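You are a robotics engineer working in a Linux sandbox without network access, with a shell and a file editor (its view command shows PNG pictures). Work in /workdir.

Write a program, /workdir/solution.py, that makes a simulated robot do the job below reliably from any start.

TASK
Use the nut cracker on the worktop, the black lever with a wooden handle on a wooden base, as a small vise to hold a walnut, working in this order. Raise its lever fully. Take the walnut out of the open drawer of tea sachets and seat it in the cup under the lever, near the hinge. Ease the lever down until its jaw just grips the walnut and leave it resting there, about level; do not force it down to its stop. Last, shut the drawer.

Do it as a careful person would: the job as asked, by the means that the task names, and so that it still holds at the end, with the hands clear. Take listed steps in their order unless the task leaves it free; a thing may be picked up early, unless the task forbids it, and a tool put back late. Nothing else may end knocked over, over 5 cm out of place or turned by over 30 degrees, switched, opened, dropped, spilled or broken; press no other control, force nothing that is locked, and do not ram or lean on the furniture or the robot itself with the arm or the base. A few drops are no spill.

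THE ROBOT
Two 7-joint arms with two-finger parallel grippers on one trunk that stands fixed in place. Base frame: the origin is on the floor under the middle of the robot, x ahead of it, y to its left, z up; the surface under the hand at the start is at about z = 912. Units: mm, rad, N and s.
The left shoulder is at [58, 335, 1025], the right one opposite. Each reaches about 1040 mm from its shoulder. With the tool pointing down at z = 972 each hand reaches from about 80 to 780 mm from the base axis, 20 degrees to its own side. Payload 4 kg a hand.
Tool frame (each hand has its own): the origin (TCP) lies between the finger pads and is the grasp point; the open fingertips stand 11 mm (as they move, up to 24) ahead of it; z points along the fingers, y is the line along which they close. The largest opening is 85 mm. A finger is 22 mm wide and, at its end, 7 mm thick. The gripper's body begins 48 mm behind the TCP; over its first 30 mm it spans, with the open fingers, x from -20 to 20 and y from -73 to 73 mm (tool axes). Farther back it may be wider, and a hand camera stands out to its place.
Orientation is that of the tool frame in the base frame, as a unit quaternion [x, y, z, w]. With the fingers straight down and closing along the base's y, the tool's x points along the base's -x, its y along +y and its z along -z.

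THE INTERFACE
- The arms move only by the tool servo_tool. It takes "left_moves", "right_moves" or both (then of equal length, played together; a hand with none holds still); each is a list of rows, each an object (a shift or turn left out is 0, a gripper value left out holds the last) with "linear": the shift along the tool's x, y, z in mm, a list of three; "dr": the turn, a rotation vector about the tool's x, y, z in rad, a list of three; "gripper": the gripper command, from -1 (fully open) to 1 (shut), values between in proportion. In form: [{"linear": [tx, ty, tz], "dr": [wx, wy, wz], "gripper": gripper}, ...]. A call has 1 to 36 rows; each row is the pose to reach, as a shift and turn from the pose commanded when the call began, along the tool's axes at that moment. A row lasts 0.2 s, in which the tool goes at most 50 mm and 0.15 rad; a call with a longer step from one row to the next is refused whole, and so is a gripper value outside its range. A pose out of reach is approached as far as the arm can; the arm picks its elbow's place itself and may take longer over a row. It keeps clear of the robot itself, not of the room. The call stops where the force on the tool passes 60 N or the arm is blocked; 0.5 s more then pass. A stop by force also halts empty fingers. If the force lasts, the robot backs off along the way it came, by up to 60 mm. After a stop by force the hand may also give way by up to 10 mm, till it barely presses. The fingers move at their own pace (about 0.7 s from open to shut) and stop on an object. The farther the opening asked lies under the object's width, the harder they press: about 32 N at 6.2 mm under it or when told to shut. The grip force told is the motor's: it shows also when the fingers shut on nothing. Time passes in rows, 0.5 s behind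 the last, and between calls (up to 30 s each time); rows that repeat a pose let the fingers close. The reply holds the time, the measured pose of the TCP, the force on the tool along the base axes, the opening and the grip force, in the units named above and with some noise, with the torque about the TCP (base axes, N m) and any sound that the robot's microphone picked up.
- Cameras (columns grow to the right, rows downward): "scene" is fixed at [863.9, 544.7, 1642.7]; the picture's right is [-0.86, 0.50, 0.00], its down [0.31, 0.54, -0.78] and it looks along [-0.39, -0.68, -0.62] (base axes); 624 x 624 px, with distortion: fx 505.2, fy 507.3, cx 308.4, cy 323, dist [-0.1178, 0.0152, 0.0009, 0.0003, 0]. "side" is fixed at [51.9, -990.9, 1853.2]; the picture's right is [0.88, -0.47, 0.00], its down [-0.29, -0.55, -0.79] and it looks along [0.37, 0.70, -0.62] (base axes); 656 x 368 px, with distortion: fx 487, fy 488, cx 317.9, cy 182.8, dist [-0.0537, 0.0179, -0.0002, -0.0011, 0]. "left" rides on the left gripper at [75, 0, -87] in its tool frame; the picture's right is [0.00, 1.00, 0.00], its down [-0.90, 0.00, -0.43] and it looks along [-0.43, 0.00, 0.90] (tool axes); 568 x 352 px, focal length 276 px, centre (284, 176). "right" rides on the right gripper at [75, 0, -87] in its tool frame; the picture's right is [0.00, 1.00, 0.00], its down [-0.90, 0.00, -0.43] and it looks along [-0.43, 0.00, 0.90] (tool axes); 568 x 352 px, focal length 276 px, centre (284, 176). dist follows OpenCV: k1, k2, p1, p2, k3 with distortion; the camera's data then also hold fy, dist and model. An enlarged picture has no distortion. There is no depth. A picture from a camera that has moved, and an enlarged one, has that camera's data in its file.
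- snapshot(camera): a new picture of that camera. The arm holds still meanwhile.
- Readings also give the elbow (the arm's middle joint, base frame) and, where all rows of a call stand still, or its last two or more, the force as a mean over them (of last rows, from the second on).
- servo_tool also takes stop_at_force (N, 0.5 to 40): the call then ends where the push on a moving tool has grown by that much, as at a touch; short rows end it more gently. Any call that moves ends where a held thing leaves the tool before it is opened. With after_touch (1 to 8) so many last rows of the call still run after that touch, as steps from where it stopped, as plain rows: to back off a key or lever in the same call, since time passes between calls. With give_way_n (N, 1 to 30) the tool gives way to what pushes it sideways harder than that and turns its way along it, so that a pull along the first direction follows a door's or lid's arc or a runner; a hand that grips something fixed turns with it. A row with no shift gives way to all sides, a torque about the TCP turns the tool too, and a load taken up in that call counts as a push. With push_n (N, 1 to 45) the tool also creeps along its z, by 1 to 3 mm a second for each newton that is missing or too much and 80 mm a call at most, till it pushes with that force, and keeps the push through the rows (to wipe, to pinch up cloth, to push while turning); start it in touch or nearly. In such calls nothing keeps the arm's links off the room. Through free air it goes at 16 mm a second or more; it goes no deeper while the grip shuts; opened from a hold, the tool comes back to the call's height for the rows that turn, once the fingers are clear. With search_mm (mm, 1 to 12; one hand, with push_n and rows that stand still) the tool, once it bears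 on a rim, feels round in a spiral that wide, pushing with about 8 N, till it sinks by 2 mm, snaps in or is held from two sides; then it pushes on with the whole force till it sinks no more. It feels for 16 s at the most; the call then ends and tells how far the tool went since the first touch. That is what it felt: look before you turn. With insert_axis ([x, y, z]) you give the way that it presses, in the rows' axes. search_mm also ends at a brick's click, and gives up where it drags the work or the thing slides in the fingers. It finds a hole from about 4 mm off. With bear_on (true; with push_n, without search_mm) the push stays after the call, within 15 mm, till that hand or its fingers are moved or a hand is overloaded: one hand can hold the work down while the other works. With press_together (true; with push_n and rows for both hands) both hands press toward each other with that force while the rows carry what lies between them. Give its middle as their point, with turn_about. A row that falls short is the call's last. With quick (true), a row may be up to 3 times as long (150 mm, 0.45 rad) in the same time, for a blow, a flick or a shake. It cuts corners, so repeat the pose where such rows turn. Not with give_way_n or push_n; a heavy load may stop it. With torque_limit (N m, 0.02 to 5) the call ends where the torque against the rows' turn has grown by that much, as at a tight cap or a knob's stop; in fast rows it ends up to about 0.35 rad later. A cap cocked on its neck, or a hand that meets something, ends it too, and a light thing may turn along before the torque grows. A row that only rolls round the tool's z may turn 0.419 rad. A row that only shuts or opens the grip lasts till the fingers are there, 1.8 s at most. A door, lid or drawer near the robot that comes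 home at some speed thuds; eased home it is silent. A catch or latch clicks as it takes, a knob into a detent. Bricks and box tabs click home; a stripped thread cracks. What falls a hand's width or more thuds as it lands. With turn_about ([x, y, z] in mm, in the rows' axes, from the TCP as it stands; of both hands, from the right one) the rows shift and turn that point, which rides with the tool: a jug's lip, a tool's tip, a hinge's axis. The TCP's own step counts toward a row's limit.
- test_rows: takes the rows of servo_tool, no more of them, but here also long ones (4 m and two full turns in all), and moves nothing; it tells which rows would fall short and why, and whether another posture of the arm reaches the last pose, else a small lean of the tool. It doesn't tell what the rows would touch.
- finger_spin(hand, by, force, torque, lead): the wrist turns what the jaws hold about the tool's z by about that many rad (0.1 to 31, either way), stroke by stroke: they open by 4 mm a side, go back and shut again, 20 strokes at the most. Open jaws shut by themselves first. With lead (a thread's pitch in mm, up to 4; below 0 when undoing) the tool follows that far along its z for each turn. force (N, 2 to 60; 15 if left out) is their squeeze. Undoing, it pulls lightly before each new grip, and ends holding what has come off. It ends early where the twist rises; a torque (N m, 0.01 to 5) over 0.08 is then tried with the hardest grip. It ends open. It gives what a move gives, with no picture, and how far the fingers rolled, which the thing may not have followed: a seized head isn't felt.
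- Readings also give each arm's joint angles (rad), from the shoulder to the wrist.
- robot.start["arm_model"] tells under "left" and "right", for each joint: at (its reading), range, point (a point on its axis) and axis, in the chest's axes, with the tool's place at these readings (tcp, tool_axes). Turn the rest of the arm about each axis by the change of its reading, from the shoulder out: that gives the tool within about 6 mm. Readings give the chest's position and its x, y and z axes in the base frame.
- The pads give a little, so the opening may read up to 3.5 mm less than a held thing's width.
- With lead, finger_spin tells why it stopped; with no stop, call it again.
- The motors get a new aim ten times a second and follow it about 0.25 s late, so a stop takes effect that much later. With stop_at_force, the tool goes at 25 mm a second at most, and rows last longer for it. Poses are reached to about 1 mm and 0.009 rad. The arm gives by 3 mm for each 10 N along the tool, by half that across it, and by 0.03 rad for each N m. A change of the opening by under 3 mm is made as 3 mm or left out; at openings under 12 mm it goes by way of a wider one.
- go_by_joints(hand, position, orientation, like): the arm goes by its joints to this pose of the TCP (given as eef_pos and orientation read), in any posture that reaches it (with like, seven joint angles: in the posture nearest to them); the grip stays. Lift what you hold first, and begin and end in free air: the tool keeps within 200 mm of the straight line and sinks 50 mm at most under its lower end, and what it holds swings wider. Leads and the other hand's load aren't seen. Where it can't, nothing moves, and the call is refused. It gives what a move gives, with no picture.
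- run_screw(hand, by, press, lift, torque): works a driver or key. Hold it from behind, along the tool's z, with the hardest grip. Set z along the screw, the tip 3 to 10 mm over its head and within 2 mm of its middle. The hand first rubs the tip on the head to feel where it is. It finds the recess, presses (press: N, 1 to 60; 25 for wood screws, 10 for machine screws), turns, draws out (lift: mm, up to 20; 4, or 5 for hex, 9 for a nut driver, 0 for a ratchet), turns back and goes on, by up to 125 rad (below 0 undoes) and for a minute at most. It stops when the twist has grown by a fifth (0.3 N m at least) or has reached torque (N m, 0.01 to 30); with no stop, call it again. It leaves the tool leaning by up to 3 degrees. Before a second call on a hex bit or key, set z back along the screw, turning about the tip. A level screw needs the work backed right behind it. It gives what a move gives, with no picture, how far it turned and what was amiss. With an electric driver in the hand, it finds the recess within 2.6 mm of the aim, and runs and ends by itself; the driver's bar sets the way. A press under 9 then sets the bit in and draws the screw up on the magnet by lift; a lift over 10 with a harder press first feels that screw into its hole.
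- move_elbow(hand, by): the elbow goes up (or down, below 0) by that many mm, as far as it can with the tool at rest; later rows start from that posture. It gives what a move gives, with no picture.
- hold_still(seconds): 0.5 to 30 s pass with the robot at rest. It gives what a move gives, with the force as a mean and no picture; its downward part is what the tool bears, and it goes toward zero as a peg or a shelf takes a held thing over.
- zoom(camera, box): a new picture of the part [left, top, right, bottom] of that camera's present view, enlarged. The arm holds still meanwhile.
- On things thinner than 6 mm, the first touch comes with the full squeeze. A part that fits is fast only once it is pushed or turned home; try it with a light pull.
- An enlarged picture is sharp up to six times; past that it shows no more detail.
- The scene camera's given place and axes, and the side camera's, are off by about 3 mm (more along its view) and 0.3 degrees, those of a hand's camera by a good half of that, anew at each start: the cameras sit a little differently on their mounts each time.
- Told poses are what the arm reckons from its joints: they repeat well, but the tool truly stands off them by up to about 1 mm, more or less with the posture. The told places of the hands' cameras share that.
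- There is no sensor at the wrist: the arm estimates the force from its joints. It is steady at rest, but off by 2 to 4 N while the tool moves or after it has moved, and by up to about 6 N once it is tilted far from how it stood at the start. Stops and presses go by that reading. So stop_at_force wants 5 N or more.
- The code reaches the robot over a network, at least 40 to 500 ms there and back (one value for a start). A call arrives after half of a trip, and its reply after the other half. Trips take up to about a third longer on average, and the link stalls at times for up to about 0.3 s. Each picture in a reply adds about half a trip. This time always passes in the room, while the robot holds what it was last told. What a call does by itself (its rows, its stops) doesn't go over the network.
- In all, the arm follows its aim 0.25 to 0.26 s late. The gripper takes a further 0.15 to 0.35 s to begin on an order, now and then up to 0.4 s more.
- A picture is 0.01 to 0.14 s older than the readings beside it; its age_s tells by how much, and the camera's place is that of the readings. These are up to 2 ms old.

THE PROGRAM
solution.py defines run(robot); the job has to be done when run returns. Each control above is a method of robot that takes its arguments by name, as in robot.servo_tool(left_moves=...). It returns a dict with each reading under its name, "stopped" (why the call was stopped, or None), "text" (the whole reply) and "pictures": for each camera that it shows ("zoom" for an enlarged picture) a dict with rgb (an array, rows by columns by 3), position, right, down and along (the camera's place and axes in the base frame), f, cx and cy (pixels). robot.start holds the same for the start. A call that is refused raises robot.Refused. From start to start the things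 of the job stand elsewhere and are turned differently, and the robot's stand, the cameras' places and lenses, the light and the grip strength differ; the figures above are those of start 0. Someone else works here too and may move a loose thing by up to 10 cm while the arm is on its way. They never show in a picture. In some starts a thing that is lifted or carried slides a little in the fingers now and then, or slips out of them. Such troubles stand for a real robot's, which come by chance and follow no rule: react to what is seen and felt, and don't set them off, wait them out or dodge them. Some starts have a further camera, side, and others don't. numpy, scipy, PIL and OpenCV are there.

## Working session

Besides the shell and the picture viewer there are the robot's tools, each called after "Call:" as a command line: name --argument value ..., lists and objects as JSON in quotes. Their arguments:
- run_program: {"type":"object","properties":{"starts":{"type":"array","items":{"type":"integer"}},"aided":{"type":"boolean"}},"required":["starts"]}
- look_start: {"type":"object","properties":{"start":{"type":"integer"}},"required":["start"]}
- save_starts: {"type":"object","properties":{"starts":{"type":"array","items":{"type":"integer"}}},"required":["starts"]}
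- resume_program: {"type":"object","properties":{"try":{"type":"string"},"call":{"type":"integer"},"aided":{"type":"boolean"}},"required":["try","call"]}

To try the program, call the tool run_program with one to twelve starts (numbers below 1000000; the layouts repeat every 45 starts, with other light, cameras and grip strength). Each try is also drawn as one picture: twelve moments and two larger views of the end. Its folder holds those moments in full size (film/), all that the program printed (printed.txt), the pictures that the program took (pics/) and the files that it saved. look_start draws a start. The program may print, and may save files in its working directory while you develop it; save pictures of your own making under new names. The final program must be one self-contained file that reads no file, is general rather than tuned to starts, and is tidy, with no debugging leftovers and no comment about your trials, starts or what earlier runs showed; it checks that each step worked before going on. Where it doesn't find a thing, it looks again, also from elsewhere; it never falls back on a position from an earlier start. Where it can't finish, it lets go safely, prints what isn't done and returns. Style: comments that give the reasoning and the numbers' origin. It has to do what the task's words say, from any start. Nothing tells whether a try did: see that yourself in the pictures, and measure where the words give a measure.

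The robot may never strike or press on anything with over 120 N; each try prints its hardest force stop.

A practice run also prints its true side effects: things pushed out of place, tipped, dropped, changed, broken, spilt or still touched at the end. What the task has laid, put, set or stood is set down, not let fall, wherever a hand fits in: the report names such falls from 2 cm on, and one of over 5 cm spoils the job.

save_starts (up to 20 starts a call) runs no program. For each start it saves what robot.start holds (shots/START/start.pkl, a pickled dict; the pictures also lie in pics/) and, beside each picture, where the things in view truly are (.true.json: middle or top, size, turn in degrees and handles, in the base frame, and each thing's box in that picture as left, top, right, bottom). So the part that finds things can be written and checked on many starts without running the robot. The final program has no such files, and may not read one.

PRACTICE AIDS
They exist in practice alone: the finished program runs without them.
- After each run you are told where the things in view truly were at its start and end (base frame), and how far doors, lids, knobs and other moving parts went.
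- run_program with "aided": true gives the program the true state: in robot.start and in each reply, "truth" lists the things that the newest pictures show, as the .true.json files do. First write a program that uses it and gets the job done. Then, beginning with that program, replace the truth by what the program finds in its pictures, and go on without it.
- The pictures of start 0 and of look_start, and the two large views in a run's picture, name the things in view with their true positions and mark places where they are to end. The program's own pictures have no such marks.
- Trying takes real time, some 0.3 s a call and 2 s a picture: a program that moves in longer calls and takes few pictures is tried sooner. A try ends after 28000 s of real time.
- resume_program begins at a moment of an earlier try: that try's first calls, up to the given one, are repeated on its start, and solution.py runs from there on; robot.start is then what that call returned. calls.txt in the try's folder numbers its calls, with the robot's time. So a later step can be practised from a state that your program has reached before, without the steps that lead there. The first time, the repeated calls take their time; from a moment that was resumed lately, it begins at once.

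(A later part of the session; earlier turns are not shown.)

Call:
run_program --starts '[104,105,106,107,108,109,111,112,113,114,115,116]' --aided true

```text
start 104: the program ran to its end; ended at 280 s after 128 calls; force stops 0; side effects: none; picture: runs/013_start104/film.png
truly, at the start (base frame, mm): nut cracker lever middle [593.0, -310.0, 961.0], turned to -6.0 degrees (shut -6.0, open 80.0); walnut middle [739.0, 156.0, 765.0], turned -141.0 degrees; nut cracker cup top [657.0, -374.0, 935.0], turned -135.0 degrees; toaster drawer middle [705.0, 138.0, 771.0], slid to 250.0 (shut 0.0, open 340.0)
truly, at the end (base frame, mm): nut cracker lever middle [594.0, -311.0, 966.0], turned to -3.7 degrees (shut -6.0, open 80.0); walnut middle [659.0, -382.0, 950.0], turned -162.0 degrees; nut cracker cup top [659.0, -375.0, 935.0], turned -135.0 degrees; toaster drawer middle [882.0, -38.0, 771.0], slid to -0.0 (shut 0.0, open 340.0); tea sachet middle [755.0, -12.0, 749.0], turned -132.0 degrees; tea sachet middle [806.0, 39.0, 749.0], turned -135.0 degrees; tea sachet middle [855.0, 91.0, 749.0], turned -134.0 degrees; dishwasher heavy button middle [459.0, -183.0, 806.0], slid to -0.0 (shut 0.0, open 2.0); tea sachet middle [811.0, -71.0, 749.0], turned -131.0 degrees
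truly, parts that move: nut cracker lever turns from -6 (shut) to 80 (open) degrees: -6 at the start, -6 to 80 on the way, -3.7 at the end; toaster drawer slides from 0 (shut) to 340 (open) mm: 250 at the start, -0 to 250 on the way, -0 at the end; dishwasher normal button slides from 0 (shut) to 2 (open) mm: -0 at the start, -0 to -0 on the way, -0 at the end; dishwasher quick button slides from 0 (shut) to 2 (open) mm: -0 at the start, -0 to -0 on the way, -0 at the end; dishwasher heavy button slides from 0 (shut) to 2 (open) mm: -0 at the start, -0 to -0 on the way, -0 at the end; dishwasher cancel button slides from 0 (shut) to 2 (open) mm: -0 at the start, -0 to -0 on the way, -0 at the end; dishwasher start button slides from 0 (shut) to 2 (open) mm: -0 at the start, -0 to -0 on the way, -0 at the end; browning dial turns from 0 (shut) to 180 (open) degrees: 90 at the start, 90 to 90 on the way, 90 at the end
Could not seat the walnut in the cup at this attempt: the walnut lies beside the cup's middle.
Done: the lever rests on the walnut at -4.1 degrees, and the drawer is shut.

start 105: the program ran to its end; ended at 291 s after 124 calls; force stops 0; side effects: none; picture: runs/013_start105/film.png
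truly, at the start (base frame, mm): nut cracker lever middle [500.0, -331.0, 961.0], turned to -6.0 degrees (shut -6.0, open 80.0); walnut middle [687.0, 163.0, 766.0], turned 25.0 degrees; nut cracker cup top [564.0, -395.0, 935.0], turned -135.0 degrees; toaster drawer middle [705.0, 138.0, 771.0], slid to 250.0 (shut 0.0, open 340.0); nut cracker middle [514.0, -345.0, 950.0], turned -135.0 degrees
truly, at the end (base frame, mm): nut cracker lever middle [499.0, -331.0, 974.0], turned to -0.4 degrees (shut -6.0, open 80.0); walnut middle [563.0, -398.0, 951.0], turned -33.0 degrees; nut cracker cup top [564.0, -395.0, 935.0], turned -135.0 degrees; toaster drawer middle [882.0, -38.0, 771.0], slid to -0.0 (shut 0.0, open 340.0); tea sachet middle [766.0, -23.0, 749.0], turned -132.0 degrees; tea sachet middle [817.0, 28.0, 749.0], turned -135.0 degrees; tea sachet middle [866.0, 79.0, 749.0], turned -134.0 degrees
truly, parts that move: nut cracker lever turns from -6 (shut) to 80 (open) degrees: -6 at the start, -6 to 80 on the way, -0.4 at the end; toaster drawer slides from 0 (shut) to 340 (open) mm: 250 at the start, -0 to 250 on the way, -0 at the end; dishwasher quick button slides from 0 (shut) to 2 (open) mm: -0 at the start, -0 to -0 on the way, -0 at the end; dishwasher normal button slides from 0 (shut) to 2 (open) mm: -0 at the start, -0 to -0 on the way, -0 at the end; dishwasher cancel button slides from 0 (shut) to 2 (open) mm: -0 at the start, -0 to -0 on the way, -0 at the end; dishwasher heavy button slides from 0 (shut) to 2 (open) mm: -0 at the start, -0 to -0 on the way, -0 at the end; dishwasher start button slides from 0 (shut) to 2 (open) mm: -0 at the start, -0 to -0 on the way, -0 at the end; browning dial turns from 0 (shut) to 180 (open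) degrees: 90 at the start, 90 to 90 on the way, 90 at the end
Could not seat the walnut in the cup at this attempt: the walnut lies beside the cup's middle.
Done: the lever rests on the walnut at -0.9 degrees, and the drawer is shut.

start 106: the program ran to its end; ended at 311 s after 118 calls; force stops 0; side effects: none; picture: runs/013_start106/film.png
truly, at the start (base frame, mm): nut cracker lever middle [632.0, -349.0, 961.0], turned to -6.0 degrees (shut -6.0, open 80.0); walnut middle [678.0, 162.0, 766.0], turned 86.0 degrees; nut cracker cup top [696.0, -413.0, 935.0], turned -135.0 degrees; toaster drawer middle [705.0, 138.0, 771.0], slid to 250.0 (shut 0.0, open 340.0)
truly, at the end (base frame, mm): nut cracker lever middle [632.0, -347.0, 974.0], turned to -0.5 degrees (shut -6.0, open 80.0); walnut middle [693.0, -404.0, 951.0], turned 56.0 degrees; nut cracker cup top [697.0, -412.0, 935.0], turned -135.0 degrees; toaster drawer middle [882.0, -38.0, 771.0], slid to -0.0 (shut 0.0, open 340.0); tea sachet middle [761.0, -18.0, 749.0], turned -132.0 degrees; tea sachet middle [812.0, 32.0, 749.0], turned -135.0 degrees; tea sachet middle [861.0, 84.0, 749.0], turned -134.0 degrees; tea sachet middle [818.0, -77.0, 749.0], turned -131.0 degrees
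truly, parts that move: nut cracker lever turns from -6 (shut) to 80 (open) degrees: -6 at the start, -6 to 80 on the way, -0.5 at the end; toaster drawer slides from 0 (shut) to 340 (open) mm: 250 at the start, -0 to 250 on the way, -0 at the end; dishwasher normal button slides from 0 (shut) to 2 (open) mm: -0 at the start, -0 to -0 on the way, -0 at the end; dishwasher quick button slides from 0 (shut) to 2 (open) mm: -0 at the start, -0 to -0 on the way, -0 at the end; dishwasher heavy button slides from 0 (shut) to 2 (open) mm: -0 at the start, -0 to -0 on the way, -0 at the end; dishwasher cancel button slides from 0 (shut) to 2 (open) mm: -0 at the start, -0 to -0 on the way, -0 at the end; dishwasher start button slides from 0 (shut) to 2 (open) mm: -0 at the start, -0 to -0 on the way, -0 at the end; browning dial turns from 0 (shut) to 180 (open) degrees: 90 at the start, 90 to 90 on the way, 90 at the end
Done: the lever rests on the walnut at -0.6 degrees, and the drawer is shut.

start 107: the program crashed; ended at 43 s after 9 calls; force stops 1, the hardest at 75 N; side effects: none; picture: runs/013_start107/film.png
truly, at the start (base frame, mm): nut cracker lever middle [666.0, -383.0, 961.0], turned to -6.0 degrees (shut -6.0, open 80.0); walnut middle [687.0, 170.0, 766.0], turned -79.0 degrees; nut cracker cup top [730.0, -447.0, 935.0], turned -135.0 degrees; toaster drawer middle [705.0, 138.0, 771.0], slid to 250.0 (shut 0.0, open 340.0)
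truly, at the end (base frame, mm): nut cracker lever middle [666.0, -383.0, 961.0], turned to -6.0 degrees (shut -6.0, open 80.0); walnut middle [687.0, 170.0, 766.0], turned -79.0 degrees; nut cracker cup top [730.0, -447.0, 935.0], turned -135.0 degrees; toaster drawer middle [705.0, 138.0, 771.0], slid to 250.0 (shut 0.0, open 340.0); nut cracker middle [680.0, -397.0, 950.0], turned -135.0 degrees; plate easel middle [830.0, -446.0, 1346.0], turned -165.0 degrees; painted plate middle [826.0, -430.0, 1374.0], turned -165.0 degrees; toaster cancel button middle [873.0, -240.0, 957.0], slid to -0.0 (shut 0.0, open 2.0); browning dial middle [871.0, -209.0, 954.0], turned to 90.0 degrees (shut 0.0, open 180.0); toaster lever middle [969.0, -235.0, 1029.0], slid to -0.0 (shut 0.0, open 62.0); cereal bowl middle [955.0, -240.0, 1311.0], turned -135.0 degrees; cereal bowl middle [955.0, -240.0, 1331.0], turned -135.0 degrees; cereal bowl middle [955.0, -240.0, 1351.0], turned -135.0 degrees; cereal bowl middle [955.0, -240.0, 1371.0], turned -135.0 degrees; lemon middle [656.0, -756.0, 935.0], turned -135.0 degrees; toaster middle [1004.0, -244.0, 1003.0], turned -105.0 degrees
truly, parts that move: nut cracker lever turns from -6 (shut) to 80 (open) degrees: -6 at the start, -6 to -6 on the way, -6 at the end; toaster drawer slides from 0 (shut) to 340 (open) mm: 250 at the start, 250 to 250 on the way, 250 at the end; dishwasher cancel button slides from 0 (shut) to 2 (open) mm: -0 at the start, -0 to -0 on the way, -0 at the end; dishwasher quick button slides from 0 (shut) to 2 (open) mm: -0 at the start, -0 to -0 on the way, -0 at the end; dishwasher normal button slides from 0 (shut) to 2 (open) mm: -0 at the start, -0 to -0 on the way, -0 at the end; dishwasher start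 button slides from 0 (shut) to 2 (open) mm: -0 at the start, -0 to -0 on the way, -0 at the end; dishwasher heavy button slides from 0 (shut) to 2 (open) mm: -0 at the start, -0 to -0 on the way, -0 at the end; toaster cancel button slides from 0 (shut) to 2 (open) mm: -0 at the start, -0 to -0 on the way, -0 at the end
Could not raise the lever at this attempt: stopped (right hand): the force on the tool passed its limit at 75 N (the readings are from after the stop); the commanded pose is now the measured one.
Traceback (most recent call last):
  File "solution.py", line 988, in run
    step()
    ~~~~^^
  File "solution.py", line 703, in raise_lever
    self.see_cracker()
    ~~~~~~~~~~~~~~~~^^
  File "solution.py", line 630, in see_cracker
    self.travel(*self.beside_cracker())
    ~~~~~~~~~~~^^^^^^^^^^^^^^^^^^^^^^^^
  File "solution.py", line 616, in travel
    self.arm.swing(position, axes)
    ~~~~~~~~~~~~~~^^^^^^^^^^^^^^^^
  File "solution.py", line 537, in swing
    require(not self.reading["stopped"], self.reading["stopped"])
    ~~~~~~~^^^^^^^^^^^^^^^^^^^^^^^^^^^^^^^^^^^^^^^^^^^^^^^^^^^^^^
  File "solution.py", line 27, in require
    raise Setback(otherwise)
<run_path>.Setback: stopped (right hand): the force on the tool passed its limit at 75 N (the readings are from after the stop); the commanded pose is now the measured one

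During handling of the above exception, another exception occurred:

Traceback (most recent call last):
  File "solution.py", line 1046, in run
    def run(robot): _run(_Spy(robot))
                    ~~~~^^^^^^^^^^^^^
  File "solution.py", line 992, in run
    job.let_go()
    ~~~~~~~~~~^^
  File "solution.py", line 975, in let_go
    arm.grip(max(arm.width, 50))
    ~~~~~~~~^^^^^^^^^^^^^^^^^^^^
  File "solution.py", line 540, in grip
    self.servo([self.pose], width=width, hold=1)
    ~~~~~~~~~~^^^^^^^^^^^^^^^^^^^^^^^^^^^^^^^^^^
  File "solution.py", line 514, in servo
    self.reading = self.robot.servo_tool(right_moves=rows, **options)
                   ~~~~~~~~~~~~~~~~~~~~~^^^^^^^^^^^^^^^^^^^^^^^^^^^^^
  File "solution.py", line 1016, in call
    try: r=getattr(s.r,name)(**k)
           ~~~~~~~~~~~~~~~~~^^^^^
Refused: -1.0047058823529413 is not a number from -1 to 1

start 108: the program ran to its end; ended at 280 s after 118 calls; force stops 0; side effects: none; picture: runs/013_start108/film.png
truly, at the start (base frame, mm): nut cracker lever middle [613.0, -330.0, 961.0], turned to -6.0 degrees (shut -6.0, open 80.0); walnut middle [738.0, 200.0, 766.0], turned -101.0 degrees; nut cracker cup top [677.0, -394.0, 935.0], turned -135.0 degrees; toaster drawer middle [705.0, 138.0, 771.0], slid to 250.0 (shut 0.0, open 340.0)
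truly, at the end (base frame, mm): nut cracker lever middle [612.0, -330.0, 974.0], turned to -0.4 degrees (shut -6.0, open 80.0); walnut middle [674.0, -394.0, 951.0], turned -161.0 degrees; nut cracker cup top [677.0, -395.0, 935.0], turned -135.0 degrees; toaster drawer middle [882.0, -38.0, 771.0], slid to -0.0 (shut 0.0, open 340.0); tea sachet middle [765.0, -23.0, 749.0], turned -132.0 degrees; tea sachet middle [817.0, 28.0, 749.0], turned -135.0 degrees; dishwasher heavy button middle [459.0, -183.0, 806.0], slid to -0.0 (shut 0.0, open 2.0); tea sachet middle [866.0, 80.0, 749.0], turned -134.0 degrees; dishwasher normal button middle [431.0, -211.0, 806.0], slid to -0.0 (shut 0.0, open 2.0)
truly, parts that move: nut cracker lever turns from -6 (shut) to 80 (open) degrees: -6 at the start, -6 to 80 on the way, -0.4 at the end; toaster drawer slides from 0 (shut) to 340 (open) mm: 250 at the start, -0 to 250 on the way, -0 at the end; dishwasher quick button slides from 0 (shut) to 2 (open) mm: -0 at the start, -0 to -0 on the way, -0 at the end; dishwasher normal button slides from 0 (shut) to 2 (open) mm: -0 at the start, -0 to -0 on the way, -0 at the end; dishwasher heavy button slides from 0 (shut) to 2 (open) mm: -0 at the start, -0 to -0 on the way, -0 at the end; dishwasher cancel button slides from 0 (shut) to 2 (open) mm: -0 at the start, -0 to -0 on the way, -0 at the end; dishwasher start button slides from 0 (shut) to 2 (open) mm: -0 at the start, -0 to -0 on the way, -0 at the end; browning dial turns from 0 (shut) to 180 (open) degrees: 90 at the start, 90 to 90 on the way, 90 at the end
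Done: the lever rests on the walnut at -0.6 degrees, and the drawer is shut.

start 109: the program ran to its end; ended at 322 s after 120 calls; force stops 0; side effects: none; picture: runs/013_start109/film.png
truly, at the start (base frame, mm): nut cracker lever middle [622.0, -208.0, 961.0], turned to -6.0 degrees (shut -6.0, open 80.0); walnut middle [694.0, 136.0, 766.0], turned 50.0 degrees; nut cracker cup top [687.0, -272.0, 935.0], turned -135.0 degrees; toaster drawer middle [705.0, 138.0, 771.0], slid to 250.0 (shut 0.0, open 340.0)
truly, at the end (base frame, mm): nut cracker lever middle [621.0, -208.0, 974.0], turned to -0.4 degrees (shut -6.0, open 80.0); walnut middle [687.0, -273.0, 951.0], turned 23.0 degrees; nut cracker cup top [686.0, -273.0, 935.0], turned -135.0 degrees; toaster drawer middle [882.0, -38.0, 771.0], slid to -0.0 (shut 0.0, open 340.0); tea sachet middle [754.0, -12.0, 749.0], turned -132.0 degrees; tea sachet middle [806.0, 39.0, 749.0], turned -135.0 degrees; tea sachet middle [855.0, 91.0, 749.0], turned -134.0 degrees; dishwasher heavy button middle [459.0, -183.0, 806.0], slid to -0.0 (shut 0.0, open 2.0); nut cracker middle [636.0, -223.0, 950.0], turned -135.0 degrees; tea sachet middle [811.0, -70.0, 749.0], turned -131.0 degrees
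truly, parts that move: nut cracker lever turns from -6 (shut) to 80 (open) degrees: -6 at the start, -6 to 80 on the way, -0.4 at the end; toaster drawer slides from 0 (shut) to 340 (open) mm: 250 at the start, -0 to 250 on the way, -0 at the end; dishwasher heavy button slides from 0 (shut) to 2 (open) mm: -0 at the start, -0 to -0 on the way, -0 at the end; dishwasher normal button slides from 0 (shut) to 2 (open) mm: -0 at the start, -0 to -0 on the way, -0 at the end; dishwasher quick button slides from 0 (shut) to 2 (open) mm: -0 at the start, -0 to -0 on the way, -0 at the end; dishwasher cancel button slides from 0 (shut) to 2 (open) mm: -0 at the start, -0 to -0 on the way, -0 at the end; browning dial turns from 0 (shut) to 180 (open) degrees: 90 at the start, 90 to 90 on the way, 90 at the end; toaster cancel button slides from 0 (shut) to 2 (open) mm: -0 at the start, -0 to -0 on the way, -0 at the end
Done: the lever rests on the walnut at -1.1 degrees, and the drawer is shut.

start 111: the program ran to its end; ended at 305 s after 120 calls; force stops 0; side effects: none; picture: runs/013_start111/film.png
truly, at the start (base frame, mm): nut cracker lever middle [604.0, -297.0, 961.0], turned to -6.0 degrees (shut -6.0, open 80.0); walnut middle [673.0, 81.0, 766.0], turned -116.0 degrees; nut cracker cup top [668.0, -361.0, 935.0], turned -135.0 degrees; toaster drawer middle [705.0, 68.0, 771.0], slid to 250.0 (shut 0.0, open 340.0); tea sachet middle [576.0, 96.0, 749.0], turned -132.0 degrees; tea sachet middle [627.0, 147.0, 749.0], turned -135.0 degrees; tea sachet middle [676.0, 199.0, 749.0], turned -134.0 degrees; tea sachet middle [632.0, 38.0, 749.0], turned -131.0 degrees
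truly, at the end (base frame, mm): nut cracker lever middle [606.0, -296.0, 974.0], turned to -0.5 degrees (shut -6.0, open 80.0); walnut middle [664.0, -357.0, 951.0], turned -121.0 degrees; nut cracker cup top [671.0, -361.0, 935.0], turned -135.0 degrees; toaster drawer middle [882.0, -109.0, 771.0], slid to -0.0 (shut 0.0, open 340.0); tea sachet middle [754.0, -82.0, 749.0], turned -132.0 degrees; tea sachet middle [805.0, -31.0, 749.0], turned -135.0 degrees; tea sachet middle [854.0, 21.0, 749.0], turned -134.0 degrees; tea sachet middle [811.0, -141.0, 749.0], turned -131.0 degrees; nut cracker middle [621.0, -311.0, 950.0], turned -135.0 degrees; tea sachet middle [864.0, -89.0, 749.0], turned -132.0 degrees
truly, parts that move: nut cracker lever turns from -6 (shut) to 80 (open) degrees: -6 at the start, -6 to 80 on the way, -0.5 at the end; toaster drawer slides from 0 (shut) to 340 (open) mm: 250 at the start, -0 to 250 on the way, -0 at the end; dishwasher heavy button slides from 0 (shut) to 2 (open) mm: -0 at the start, -0 to -0 on the way, -0 at the end; dishwasher normal button slides from 0 (shut) to 2 (open) mm: -0 at the start, -0 to -0 on the way, -0 at the end; dishwasher quick button slides from 0 (shut) to 2 (open) mm: -0 at the start, -0 to -0 on the way, -0 at the end; dishwasher cancel button slides from 0 (shut) to 2 (open) mm: -0 at the start, -0 to -0 on the way, -0 at the end; browning dial turns from 0 (shut) to 180 (open) degrees: 90 at the start, 90 to 90 on the way, 90 at the end; toaster cancel button slides from 0 (shut) to 2 (open) mm: -0 at the start, -0 to -0 on the way, -0 at the end
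Done: the lever rests on the walnut at -0.5 degrees, and the drawer is shut.

start 112: the program crashed; ended at 49 s after 17 calls; force stops 1, the hardest at 60 N; side effects: none; picture: runs/013_start112/film.png
truly, at the start (base frame, mm): nut cracker lever middle [637.0, -354.0, 961.0], turned to -6.0 degrees (shut -6.0, open 80.0); walnut middle [705.0, 152.0, 766.0], turned 140.0 degrees; nut cracker cup top [701.0, -418.0, 935.0], turned -135.0 degrees; toaster drawer middle [705.0, 138.0, 771.0], slid to 250.0 (shut 0.0, open 340.0)
truly, at the end (base frame, mm): nut cracker lever middle [637.0, -354.0, 961.0], turned to -6.0 degrees (shut -6.0, open 80.0); walnut middle [705.0, 152.0, 766.0], turned 140.0 degrees; nut cracker cup top [701.0, -418.0, 935.0], turned -135.0 degrees; toaster drawer middle [705.0, 138.0, 771.0], slid to 250.0 (shut 0.0, open 340.0); nut cracker middle [651.0, -368.0, 950.0], turned -135.0 degrees; plate easel middle [830.0, -446.0, 1346.0], turned -165.0 degrees; painted plate middle [826.0, -430.0, 1374.0], turned -165.0 degrees; lemon middle [628.0, -726.0, 935.0], turned -133.0 degrees; dishwasher quick button middle [402.0, -240.0, 806.0], slid to -0.0 (shut 0.0, open 2.0); dishwasher normal button middle [431.0, -211.0, 806.0], slid to -0.0 (shut 0.0, open 2.0); browning dial middle [871.0, -209.0, 954.0], turned to 90.0 degrees (shut 0.0, open 180.0); dishwasher heavy button middle [459.0, -183.0, 806.0], slid to -0.0 (shut 0.0, open 2.0)
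truly, parts that move: nut cracker lever turns from -6 (shut) to 80 (open) degrees: -6 at the start, -6 to -6 on the way, -6 at the end; toaster drawer slides from 0 (shut) to 340 (open) mm: 250 at the start, 250 to 250 on the way, 250 at the end; dishwasher quick button slides from 0 (shut) to 2 (open) mm: -0 at the start, -0 to -0 on the way, -0 at the end; dishwasher normal button slides from 0 (shut) to 2 (open) mm: -0 at the start, -0 to -0 on the way, -0 at the end; dishwasher heavy button slides from 0 (shut) to 2 (open) mm: -0 at the start, -0 to -0 on the way, -0 at the end; dishwasher cancel button slides from 0 (shut) to 2 (open) mm: -0 at the start, -0 to -0 on the way, -0 at the end; dishwasher start button slides from 0 (shut) to 2 (open) mm: -0 at the start, -0 to -0 on the way, -0 at the end; browning dial turns from 0 (shut) to 180 (open) degrees: 90 at the start, 90 to 90 on the way, 90 at the end
Could not raise the lever at this attempt: stopped (right hand): the force on the tool passed its limit at 60 N (the readings are from after the stop); the commanded pose is now the measured one.
Traceback (most recent call last):
  File "solution.py", line 988, in run
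    step()
    ~~~~^^
  File "solution.py", line 705, in raise_lever
    self.lift_handle()
    ~~~~~~~~~~~~~~~~^^
  File "solution.py", line 669, in lift_handle
    arm.swing(*self.above_cracker())
    ~~~~~~~~~^^^^^^^^^^^^^^^^^^^^^^^
  File "solution.py", line 537, in swing
    require(not self.reading["stopped"], self.reading["stopped"])
    ~~~~~~~^^^^^^^^^^^^^^^^^^^^^^^^^^^^^^^^^^^^^^^^^^^^^^^^^^^^^^
  File "solution.py", line 27, in require
    raise Setback(otherwise)
<run_path>.Setback: stopped (right hand): the force on the tool passed its limit at 60 N (the readings are from after the stop); the commanded pose is now the measured one

During handling of the above exception, another exception occurred:

Traceback (most recent call last):
  File "solution.py", line 1046, in run
    def run(robot): _run(_Spy(robot))
                    ~~~~^^^^^^^^^^^^^
  File "solution.py", line 992, in run
    job.let_go()
    ~~~~~~~~~~^^
  File "solution.py", line 975, in let_go
    arm.grip(max(arm.width, 50))
    ~~~~~~~~^^^^^^^^^^^^^^^^^^^^
  File "solution.py", line 540, in grip
    self.servo([self.pose], width=width, hold=1)
    ~~~~~~~~~~^^^^^^^^^^^^^^^^^^^^^^^^^^^^^^^^^^
  File "solution.py", line 514, in servo
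    self.reading = self.robot.servo_tool(right_moves=rows, **options)
                   ~~~~~~~~~~~~~~~~~~~~~^^^^^^^^^^^^^^^^^^^^^^^^^^^^^
  File "solution.py", line 1016, in call
    try: r=getattr(s.r,name)(**k)
           ~~~~~~~~~~~~~~~~~^^^^^
Refused: -1.0023529411764707 is not a number from -1 to 1

start 113: the program ran to its end; ended at 319 s after 119 calls; force stops 0; side effects: none; picture: runs/013_start113/film.png
truly, at the start (base frame, mm): nut cracker lever middle [620.0, -211.0, 961.0], turned to -6.0 degrees (shut -6.0, open 80.0); walnut middle [743.0, 228.0, 766.0], turned -137.0 degrees; nut cracker cup top [684.0, -275.0, 935.0], turned -135.0 degrees; toaster drawer middle [705.0, 138.0, 771.0], slid to 250.0 (shut 0.0, open 340.0)
truly, at the end (base frame, mm): nut cracker lever middle [621.0, -212.0, 974.0], turned to -0.4 degrees (shut -6.0, open 80.0); walnut middle [685.0, -275.0, 951.0], turned 134.0 degrees; nut cracker cup top [686.0, -276.0, 935.0], turned -135.0 degrees; toaster drawer middle [882.0, -38.0, 771.0], slid to -0.0 (shut 0.0, open 340.0); tea sachet middle [756.0, -14.0, 749.0], turned -132.0 degrees; tea sachet middle [808.0, 37.0, 749.0], turned -135.0 degrees; tea sachet middle [857.0, 89.0, 749.0], turned -134.0 degrees; dishwasher heavy button middle [459.0, -183.0, 806.0], slid to -0.0 (shut 0.0, open 2.0); nut cracker middle [636.0, -227.0, 950.0], turned -135.0 degrees; tea sachet middle [813.0, -72.0, 749.0], turned -131.0 degrees; dishwasher normal button middle [431.0, -211.0, 806.0], slid to -0.0 (shut 0.0, open 2.0)
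truly, parts that move: nut cracker lever turns from -6 (shut) to 80 (open) degrees: -6 at the start, -6 to 80 on the way, -0.4 at the end; toaster drawer slides from 0 (shut) to 340 (open) mm: 250 at the start, -0 to 250 on the way, -0 at the end; dishwasher heavy button slides from 0 (shut) to 2 (open) mm: -0 at the start, -0 to -0 on the way, -0 at the end; dishwasher normal button slides from 0 (shut) to 2 (open) mm: -0 at the start, -0 to -0 on the way, -0 at the end; dishwasher quick button slides from 0 (shut) to 2 (open) mm: -0 at the start, -0 to -0 on the way, -0 at the end; dishwasher cancel button slides from 0 (shut) to 2 (open) mm: -0 at the start, -0 to -0 on the way, -0 at the end; browning dial turns from 0 (shut) to 180 (open) degrees: 90 at the start, 90 to 90 on the way, 90 at the end; toaster cancel button slides from 0 (shut) to 2 (open) mm: -0 at the start, -0 to -0 on the way, -0 at the end
Done: the lever rests on the walnut at -0.2 degrees, and the drawer is shut.

start 114: the program ran to its end; ended at 255 s after 118 calls; force stops 0; side effects: none; picture: runs/013_start114/film.png
truly, at the start (base frame, mm): nut cracker lever middle [622.0, -410.0, 961.0], turned to -6.0 degrees (shut -6.0, open 80.0); walnut middle [665.0, 97.0, 766.0], turned 116.0 degrees; nut cracker cup top [687.0, -474.0, 935.0], turned -135.0 degrees; toaster drawer middle [705.0, 68.0, 771.0], slid to 250.0 (shut 0.0, open 340.0); tea sachet middle [576.0, 96.0, 749.0], turned -132.0 degrees; tea sachet middle [627.0, 147.0, 749.0], turned -135.0 degrees; tea sachet middle [676.0, 199.0, 749.0], turned -134.0 degrees; tea sachet middle [632.0, 38.0, 749.0], turned -131.0 degrees
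truly, at the end (base frame, mm): nut cracker lever middle [623.0, -410.0, 974.0], turned to -0.4 degrees (shut -6.0, open 80.0); walnut middle [691.0, -476.0, 951.0], turned 73.0 degrees; nut cracker cup top [687.0, -475.0, 935.0], turned -135.0 degrees; toaster drawer middle [882.0, -109.0, 771.0], slid to -0.0 (shut 0.0, open 340.0); tea sachet middle [760.0, -88.0, 749.0], turned -132.0 degrees; tea sachet middle [811.0, -38.0, 749.0], turned -135.0 degrees; tea sachet middle [862.0, 13.0, 749.0], turned -134.0 degrees; dishwasher heavy button middle [459.0, -254.0, 806.0], slid to -0.0 (shut 0.0, open 2.0); dishwasher normal button middle [431.0, -282.0, 806.0], slid to -0.0 (shut 0.0, open 2.0); tea sachet middle [817.0, -147.0, 749.0], turned -131.0 degrees
truly, parts that move: nut cracker lever turns from -6 (shut) to 80 (open) degrees: -6 at the start, -6 to 80 on the way, -0.4 at the end; toaster drawer slides from 0 (shut) to 340 (open) mm: 250 at the start, -0 to 250 on the way, -0 at the end; dishwasher quick button slides from 0 (shut) to 2 (open) mm: -0 at the start, -0 to -0 on the way, -0 at the end; dishwasher normal button slides from 0 (shut) to 2 (open) mm: -0 at the start, -0 to -0 on the way, -0 at the end; dishwasher heavy button slides from 0 (shut) to 2 (open) mm: -0 at the start, -0 to -0 on the way, -0 at the end; dishwasher cancel button slides from 0 (shut) to 2 (open) mm: -0 at the start, -0 to -0 on the way, -0 at the end; dishwasher start button slides from 0 (shut) to 2 (open) mm: -0 at the start, -0 to -0 on the way, -0 at the end; toaster cancel button slides from 0 (shut) to 2 (open) mm: -0 at the start, -0 to -0 on the way, -0 at the end
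Done: the lever rests on the walnut at -0.8 degrees, and the drawer is shut.

start 115: the program ran to its end; ended at 307 s after 121 calls; force stops 0; side effects: none; picture: runs/013_start115/film.png
truly, at the start (base frame, mm): nut cracker lever middle [579.0, -296.0, 961.0], turned to -6.0 degrees (shut -6.0, open 80.0); walnut middle [732.0, 116.0, 766.0], turned 63.0 degrees; nut cracker cup top [643.0, -360.0, 935.0], turned -135.0 degrees; toaster drawer middle [705.0, 138.0, 771.0], slid to 250.0 (shut 0.0, open 340.0)
truly, at the end (base frame, mm): nut cracker lever middle [580.0, -297.0, 974.0], turned to -0.4 degrees (shut -6.0, open 80.0); walnut middle [645.0, -362.0, 951.0], turned 30.0 degrees; nut cracker cup top [645.0, -361.0, 935.0], turned -135.0 degrees; toaster drawer middle [882.0, -38.0, 771.0], slid to -0.0 (shut 0.0, open 340.0); tea sachet middle [761.0, -19.0, 749.0], turned -132.0 degrees; tea sachet middle [812.0, 32.0, 749.0], turned -135.0 degrees; tea sachet middle [862.0, 84.0, 749.0], turned -134.0 degrees; dishwasher heavy button middle [459.0, -183.0, 806.0], slid to -0.0 (shut 0.0, open 2.0); dishwasher normal button middle [431.0, -211.0, 806.0], slid to -0.0 (shut 0.0, open 2.0)
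truly, parts that move: nut cracker lever turns from -6 (shut) to 80 (open) degrees: -6 at the start, -6 to 80 on the way, -0.4 at the end; toaster drawer slides from 0 (shut) to 340 (open) mm: 250 at the start, -0 to 250 on the way, -0 at the end; dishwasher quick button slides from 0 (shut) to 2 (open) mm: -0 at the start, -0 to -0 on the way, -0 at the end; dishwasher normal button slides from 0 (shut) to 2 (open) mm: -0 at the start, -0 to -0 on the way, -0 at the end; dishwasher heavy button slides from 0 (shut) to 2 (open) mm: -0 at the start, -0 to -0 on the way, -0 at the end; dishwasher cancel button slides from 0 (shut) to 2 (open) mm: -0 at the start, -0 to -0 on the way, -0 at the end; dishwasher start button slides from 0 (shut) to 2 (open) mm: -0 at the start, -0 to -0 on the way, -0 at the end; browning dial turns from 0 (shut) to 180 (open) degrees: 90 at the start, 90 to 90 on the way, 90 at the end
Done: the lever rests on the walnut at -0.1 degrees, and the drawer is shut.

start 116: the program ran to its end; ended at 297 s after 127 calls; force stops 0; side effects: none; picture: runs/013_start116/film.png
truly, at the start (base frame, mm): nut cracker lever middle [599.0, -316.0, 961.0], turned to -6.0 degrees (shut -6.0, open 80.0); walnut middle [721.0, 223.0, 766.0], turned 29.0 degrees; nut cracker cup top [663.0, -380.0, 935.0], turned -135.0 degrees; toaster drawer middle [705.0, 138.0, 771.0], slid to 250.0 (shut 0.0, open 340.0)
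truly, at the end (base frame, mm): nut cracker lever middle [600.0, -316.0, 974.0], turned to -0.4 degrees (shut -6.0, open 80.0); walnut middle [665.0, -381.0, 951.0], turned -45.0 degrees; nut cracker cup top [665.0, -381.0, 935.0], turned -135.0 degrees; toaster drawer middle [882.0, -38.0, 771.0], slid to -0.0 (shut 0.0, open 340.0); tea sachet middle [767.0, -24.0, 749.0], turned -132.0 degrees; tea sachet middle [818.0, 27.0, 749.0], turned -135.0 degrees; tea sachet middle [867.0, 79.0, 749.0], turned -134.0 degrees
truly, parts that move: nut cracker lever turns from -6 (shut) to 80 (open) degrees: -6 at the start, -6 to 80 on the way, -0.4 at the end; toaster drawer slides from 0 (shut) to 340 (open) mm: 250 at the start, -0 to 250 on the way, -0 at the end; dishwasher normal button slides from 0 (shut) to 2 (open) mm: -0 at the start, -0 to -0 on the way, -0 at the end; dishwasher quick button slides from 0 (shut) to 2 (open) mm: -0 at the start, -0 to -0 on the way, -0 at the end; dishwasher heavy button slides from 0 (shut) to 2 (open) mm: -0 at the start, -0 to -0 on the way, -0 at the end; dishwasher cancel button slides from 0 (shut) to 2 (open) mm: -0 at the start, -0 to -0 on the way, -0 at the end; dishwasher start button slides from 0 (shut) to 2 (open) mm: -0 at the start, -0 to -0 on the way, -0 at the end; browning dial turns from 0 (shut) to 180 (open) degrees: 90 at the start, 90 to 90 on the way, 90 at the end
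Could not seat the walnut in the cup at this attempt: the walnut lies beside the cup's middle.
Done: the lever rests on the walnut at -0.7 degrees, and the drawer is shut.
```

```bash
cd /workdir; python3 dev/sm.py 013; cat runs/013_start107/out.txt; cat runs/013_start112/out.txt
```

```text
== 013_start104 minsup 0.83 minsure 0.61 ['Done:t -4.1']
      pic9 check_hold<bring_walnut: nut 567 312 967 sure0.61 err 1.4 2.0 2.8
      pic12 see_walnut<set_in_cup: nut 730 233 946 sure0.71 err -8.6 38.3 -6.5
      >>> Could not seat the walnut in the cup at this attempt: the walnut lies beside the cup's middle.
      pic14 see_walnut<find_walnut: nut 739 196 953 sure0.72 err -0.0 1.2 0.7
== 013_start105 minsup 0.73 minsure 0.67 ['Done:t -0.9']
      pic2 confirm_cracker<lift_handle: nut cracker 721 119 h-44.9 j-6.4 sup0.73 err -1.2 -0.8 h0.1 j-0.4 (true -6.0)
      pic12 see_walnut<set_in_cup: nut 676 151 946 sure0.67 err -3.3 34.7 -5.1
      >>> Could not seat the walnut in the cup at this attempt: the walnut lies beside the cup's middle.
== 013_start106 minsup 0.81 minsure 0.94 ['Done:t -0.6']
== 013_start107 minsup 0.93 minsure 0.00 []
      go see_cracker.travel t43 p[685 161 1138] F[-0 -1 4] w85.2 stopped (right hand): the force on the tool passed its limit at 75 N (the readings are fro ['stopped (right hand): the force on the tool passed its limit at 75 N (the read
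      >>> Could not raise the lever at this attempt: stopped (right hand): the force on the tool passed its limit at 75 N (the readings are from after the s
      REFUSED servo_tool -1.0047058823529413 is not a number from -1 to 1
== 013_start108 minsup 0.83 minsure 0.67 ['Done:t -0.6']
      pic9 check_hold<bring_walnut: nut 566 310 968 sure0.67 err 1.5 1.6 0.2
== 013_start109 minsup 0.82 minsure 0.66 ['Done:t -1.1']
      pic2 confirm_cracker<lift_handle: locate NONE nut cracker
      pic6 see_walnut<find_walnut: nut 393 586 767 sure0.74 err -1.2 -1.3 0.8
      pic8 see_walnut<pick_walnut: nut 395 585 767 sure0.66 err 0.4 -1.8 1.5
== 013_start111 minsup 0.80 minsure 0.74 ['Done:t -0.5']
      pic8 see_walnut<pick_walnut: nut 420 534 767 sure0.74 err 1.1 1.1 0.6
== 013_start112 minsup 0.81 minsure 0.00 []
      go raise_lever.lift_handle t49 p[687 114 1126] F[-2 2 -3] w85.1 stopped (right hand): the force on the tool passed its limit at 60 N (the readings are fro ['stopped (right hand): the force on the tool passed its limit at 60 N (the
      >>> Could not raise the lever at this attempt: stopped (right hand): the force on the tool passed its limit at 60 N (the readings are from after the s
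      REFUSED servo_tool -1.0023529411764707 is not a number from -1 to 1
== 013_start113 minsup 0.83 minsure 0.47 ['Done:t -0.2']
      pic9 check_hold<bring_walnut: nut 561 403 966 sure0.47 err 1.3 1.0 -0.9
== 013_start114 minsup 0.80 minsure 0.75 ['Done:t -0.8']
      pic9 check_hold<bring_walnut: nut 617 255 969 sure0.75 err 0.0 -3.6 1.7
== 013_start115 minsup 0.82 minsure 0.93 ['Done:t -0.1']
== 013_start116 minsup 0.81 minsure 0.42 ['Done:t -0.7']
      pic9 check_hold<bring_walnut: nut 564 311 966 sure0.42 err -1.8 -0.4 0.8
      pic12 see_walnut<set_in_cup: nut 737 234 946 sure0.78 err -2.4 33.3 -4.8
      >>> Could not seat the walnut in the cup at this attempt: the walnut lies beside the cup's middle.
go survey t17 p[78 438 1335] F[-3 2 0] w85.2 q[-0.1 0.0 -0.4 0.9 0.0 2.0 3.0]  
go survey t26 p[530 69 1235] F[1 0 2] w85.2 q[0.9 0.0 0.6 1.3 0.3 1.7 1.5]  
go survey t32 p[601 131 1189] F[1 -1 3] w85.2 q[0.6 0.1 0.3 1.4 0.5 1.4 0.1]  
go survey t37 p[671 192 1141] F[1 -1 4] w85.2 q[0.3 0.2 0.0 1.6 0.8 1.0 -1.3]  
se survey t38 p[671 192 1141] F[1 -1 4] w85.2 q[0.3 0.2 0.0 1.6 0.8 1.0 -1.3]  
  pic0 snapshot survey
    nut cracker 876 200 h-44.9 j-6.0 sup0.93 err 0.0 0.3 h0.1 j-0.0 (true -6.0)
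go see_cracker.travel t41 p[696 161 1131] F[-6 -3 -1] w85.2 q[0.3 0.4 0.4 1.3 0.2 1.3 -0.8]  
go see_cracker.travel t43 p[685 161 1138] F[-0 -1 4] w85.2 q[0.4 0.3 0.5 1.2 0.1 1.3 -0.6] stopped (right hand): the force on the tool passed its limit at 75 N (the readings are fro ['stopped (right hand): the force on the tool passed its limit at 75 N (the readings are from after the stop); the commanded pose is now the measured one']
>>> Could not raise the lever at this attempt: stopped (right hand): the force on the tool passed its limit at 75 N (the readings are from after the stop); the commanded pose is now the measured one.
REFUSED servo_tool -1.0047058823529413 is not a number from -1 to 1
go survey t5 p[78 439 1335] F[-1 -1 -2] w85.1 q[0.4 0.0 0.1 0.9 0.0 2.0 3.0]  
go survey t17 p[480 120 1211] F[-0 -1 -1] w85.1 q[0.5 0.1 -0.1 1.3 0.4 1.7 0.5]  
go survey t24 p[586 206 1141] F[-0 -1 -0] w85.1 q[0.6 0.2 0.1 1.6 0.8 1.2 -1.6]  
se survey t25 p[586 206 1142] F[-0 -1 -0] w85.1 q[0.6 0.2 0.1 1.6 0.8 1.2 -1.6]  
  pic0 snapshot survey
    nut cracker 834 200 h-45.1 j-6.0 sup0.94 err -0.6 -0.4 h-0.1 j-0.0 (true -6.0)
go see_cracker.travel t28 p[622 172 1132] F[-0 -1 0] w85.1 q[0.5 0.4 0.4 1.2 0.2 1.5 -0.9]  
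go see_cracker.travel t31 p[658 137 1124] F[-1 0 -1] w85.1 q[-0.0 0.5 0.2 1.0 -0.1 1.7 -0.6]  
go see_cracker.travel t33 p[695 102 1115] F[-0 0 -0] w85.1 q[-0.4 0.5 -0.1 1.1 -0.4 1.6 -0.4]  
go see_cracker.travel t35 p[731 67 1106] F[0 1 -2] w85.1 q[-0.6 0.4 0.1 1.4 -0.8 1.4 0.1]  
go see_cracker.travel t37 p[768 32 1098] F[-1 0 -3] w85.1 q[-0.9 0.4 0.0 1.8 -1.3 1.2 0.6]  
se raise_lever.see_cracker t38 p[767 32 1098] F[-1 0 -3] w85.1 q[-0.9 0.4 0.0 1.8 -1.3 1.2 0.6]  
  pic1 snapshot raise_lever.see_cracker
    nut cracker 836 199 h-45.3 j-6.3 sup0.81 err 0.5 -0.8 h-0.3 j-0.3 (true -6.0)
go raise_lever.lift_handle t43 p[738 66 1107] F[-1 1 -1] w85.1 q[-0.7 0.4 0.1 1.4 -0.8 1.4 0.0]  
go raise_lever.lift_handle t45 p[709 100 1115] F[0 0 -2] w85.1 q[-0.5 0.5 -0.1 1.0 -0.4 1.6 -0.4]  
go raise_lever.lift_handle t47 p[691 114 1116] F[9 -30 -17] w85.1 q[-0.1 0.5 0.2 1.0 -0.2 1.7 -0.6]  
go raise_lever.lift_handle t49 p[687 114 1126] F[-2 2 -3] w85.1 q[0.1 0.4 0.4 1.2 -0.1 1.5 -0.7] stopped (right hand): the force on the tool passed its limit at 60 N (the readings are fro ['stopped (right hand): the force on the tool passed its limit at 60 N (the readings are from after the stop); the commanded pose is now the measured one']
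>>> Could not raise the lever at this attempt: stopped (right hand): the force on the tool passed its limit at 60 N (the readings are from after the stop); the commanded pose is now the measured one.
REFUSED servo_tool -1.0023529411764707 is not a number from -1 to 1
```

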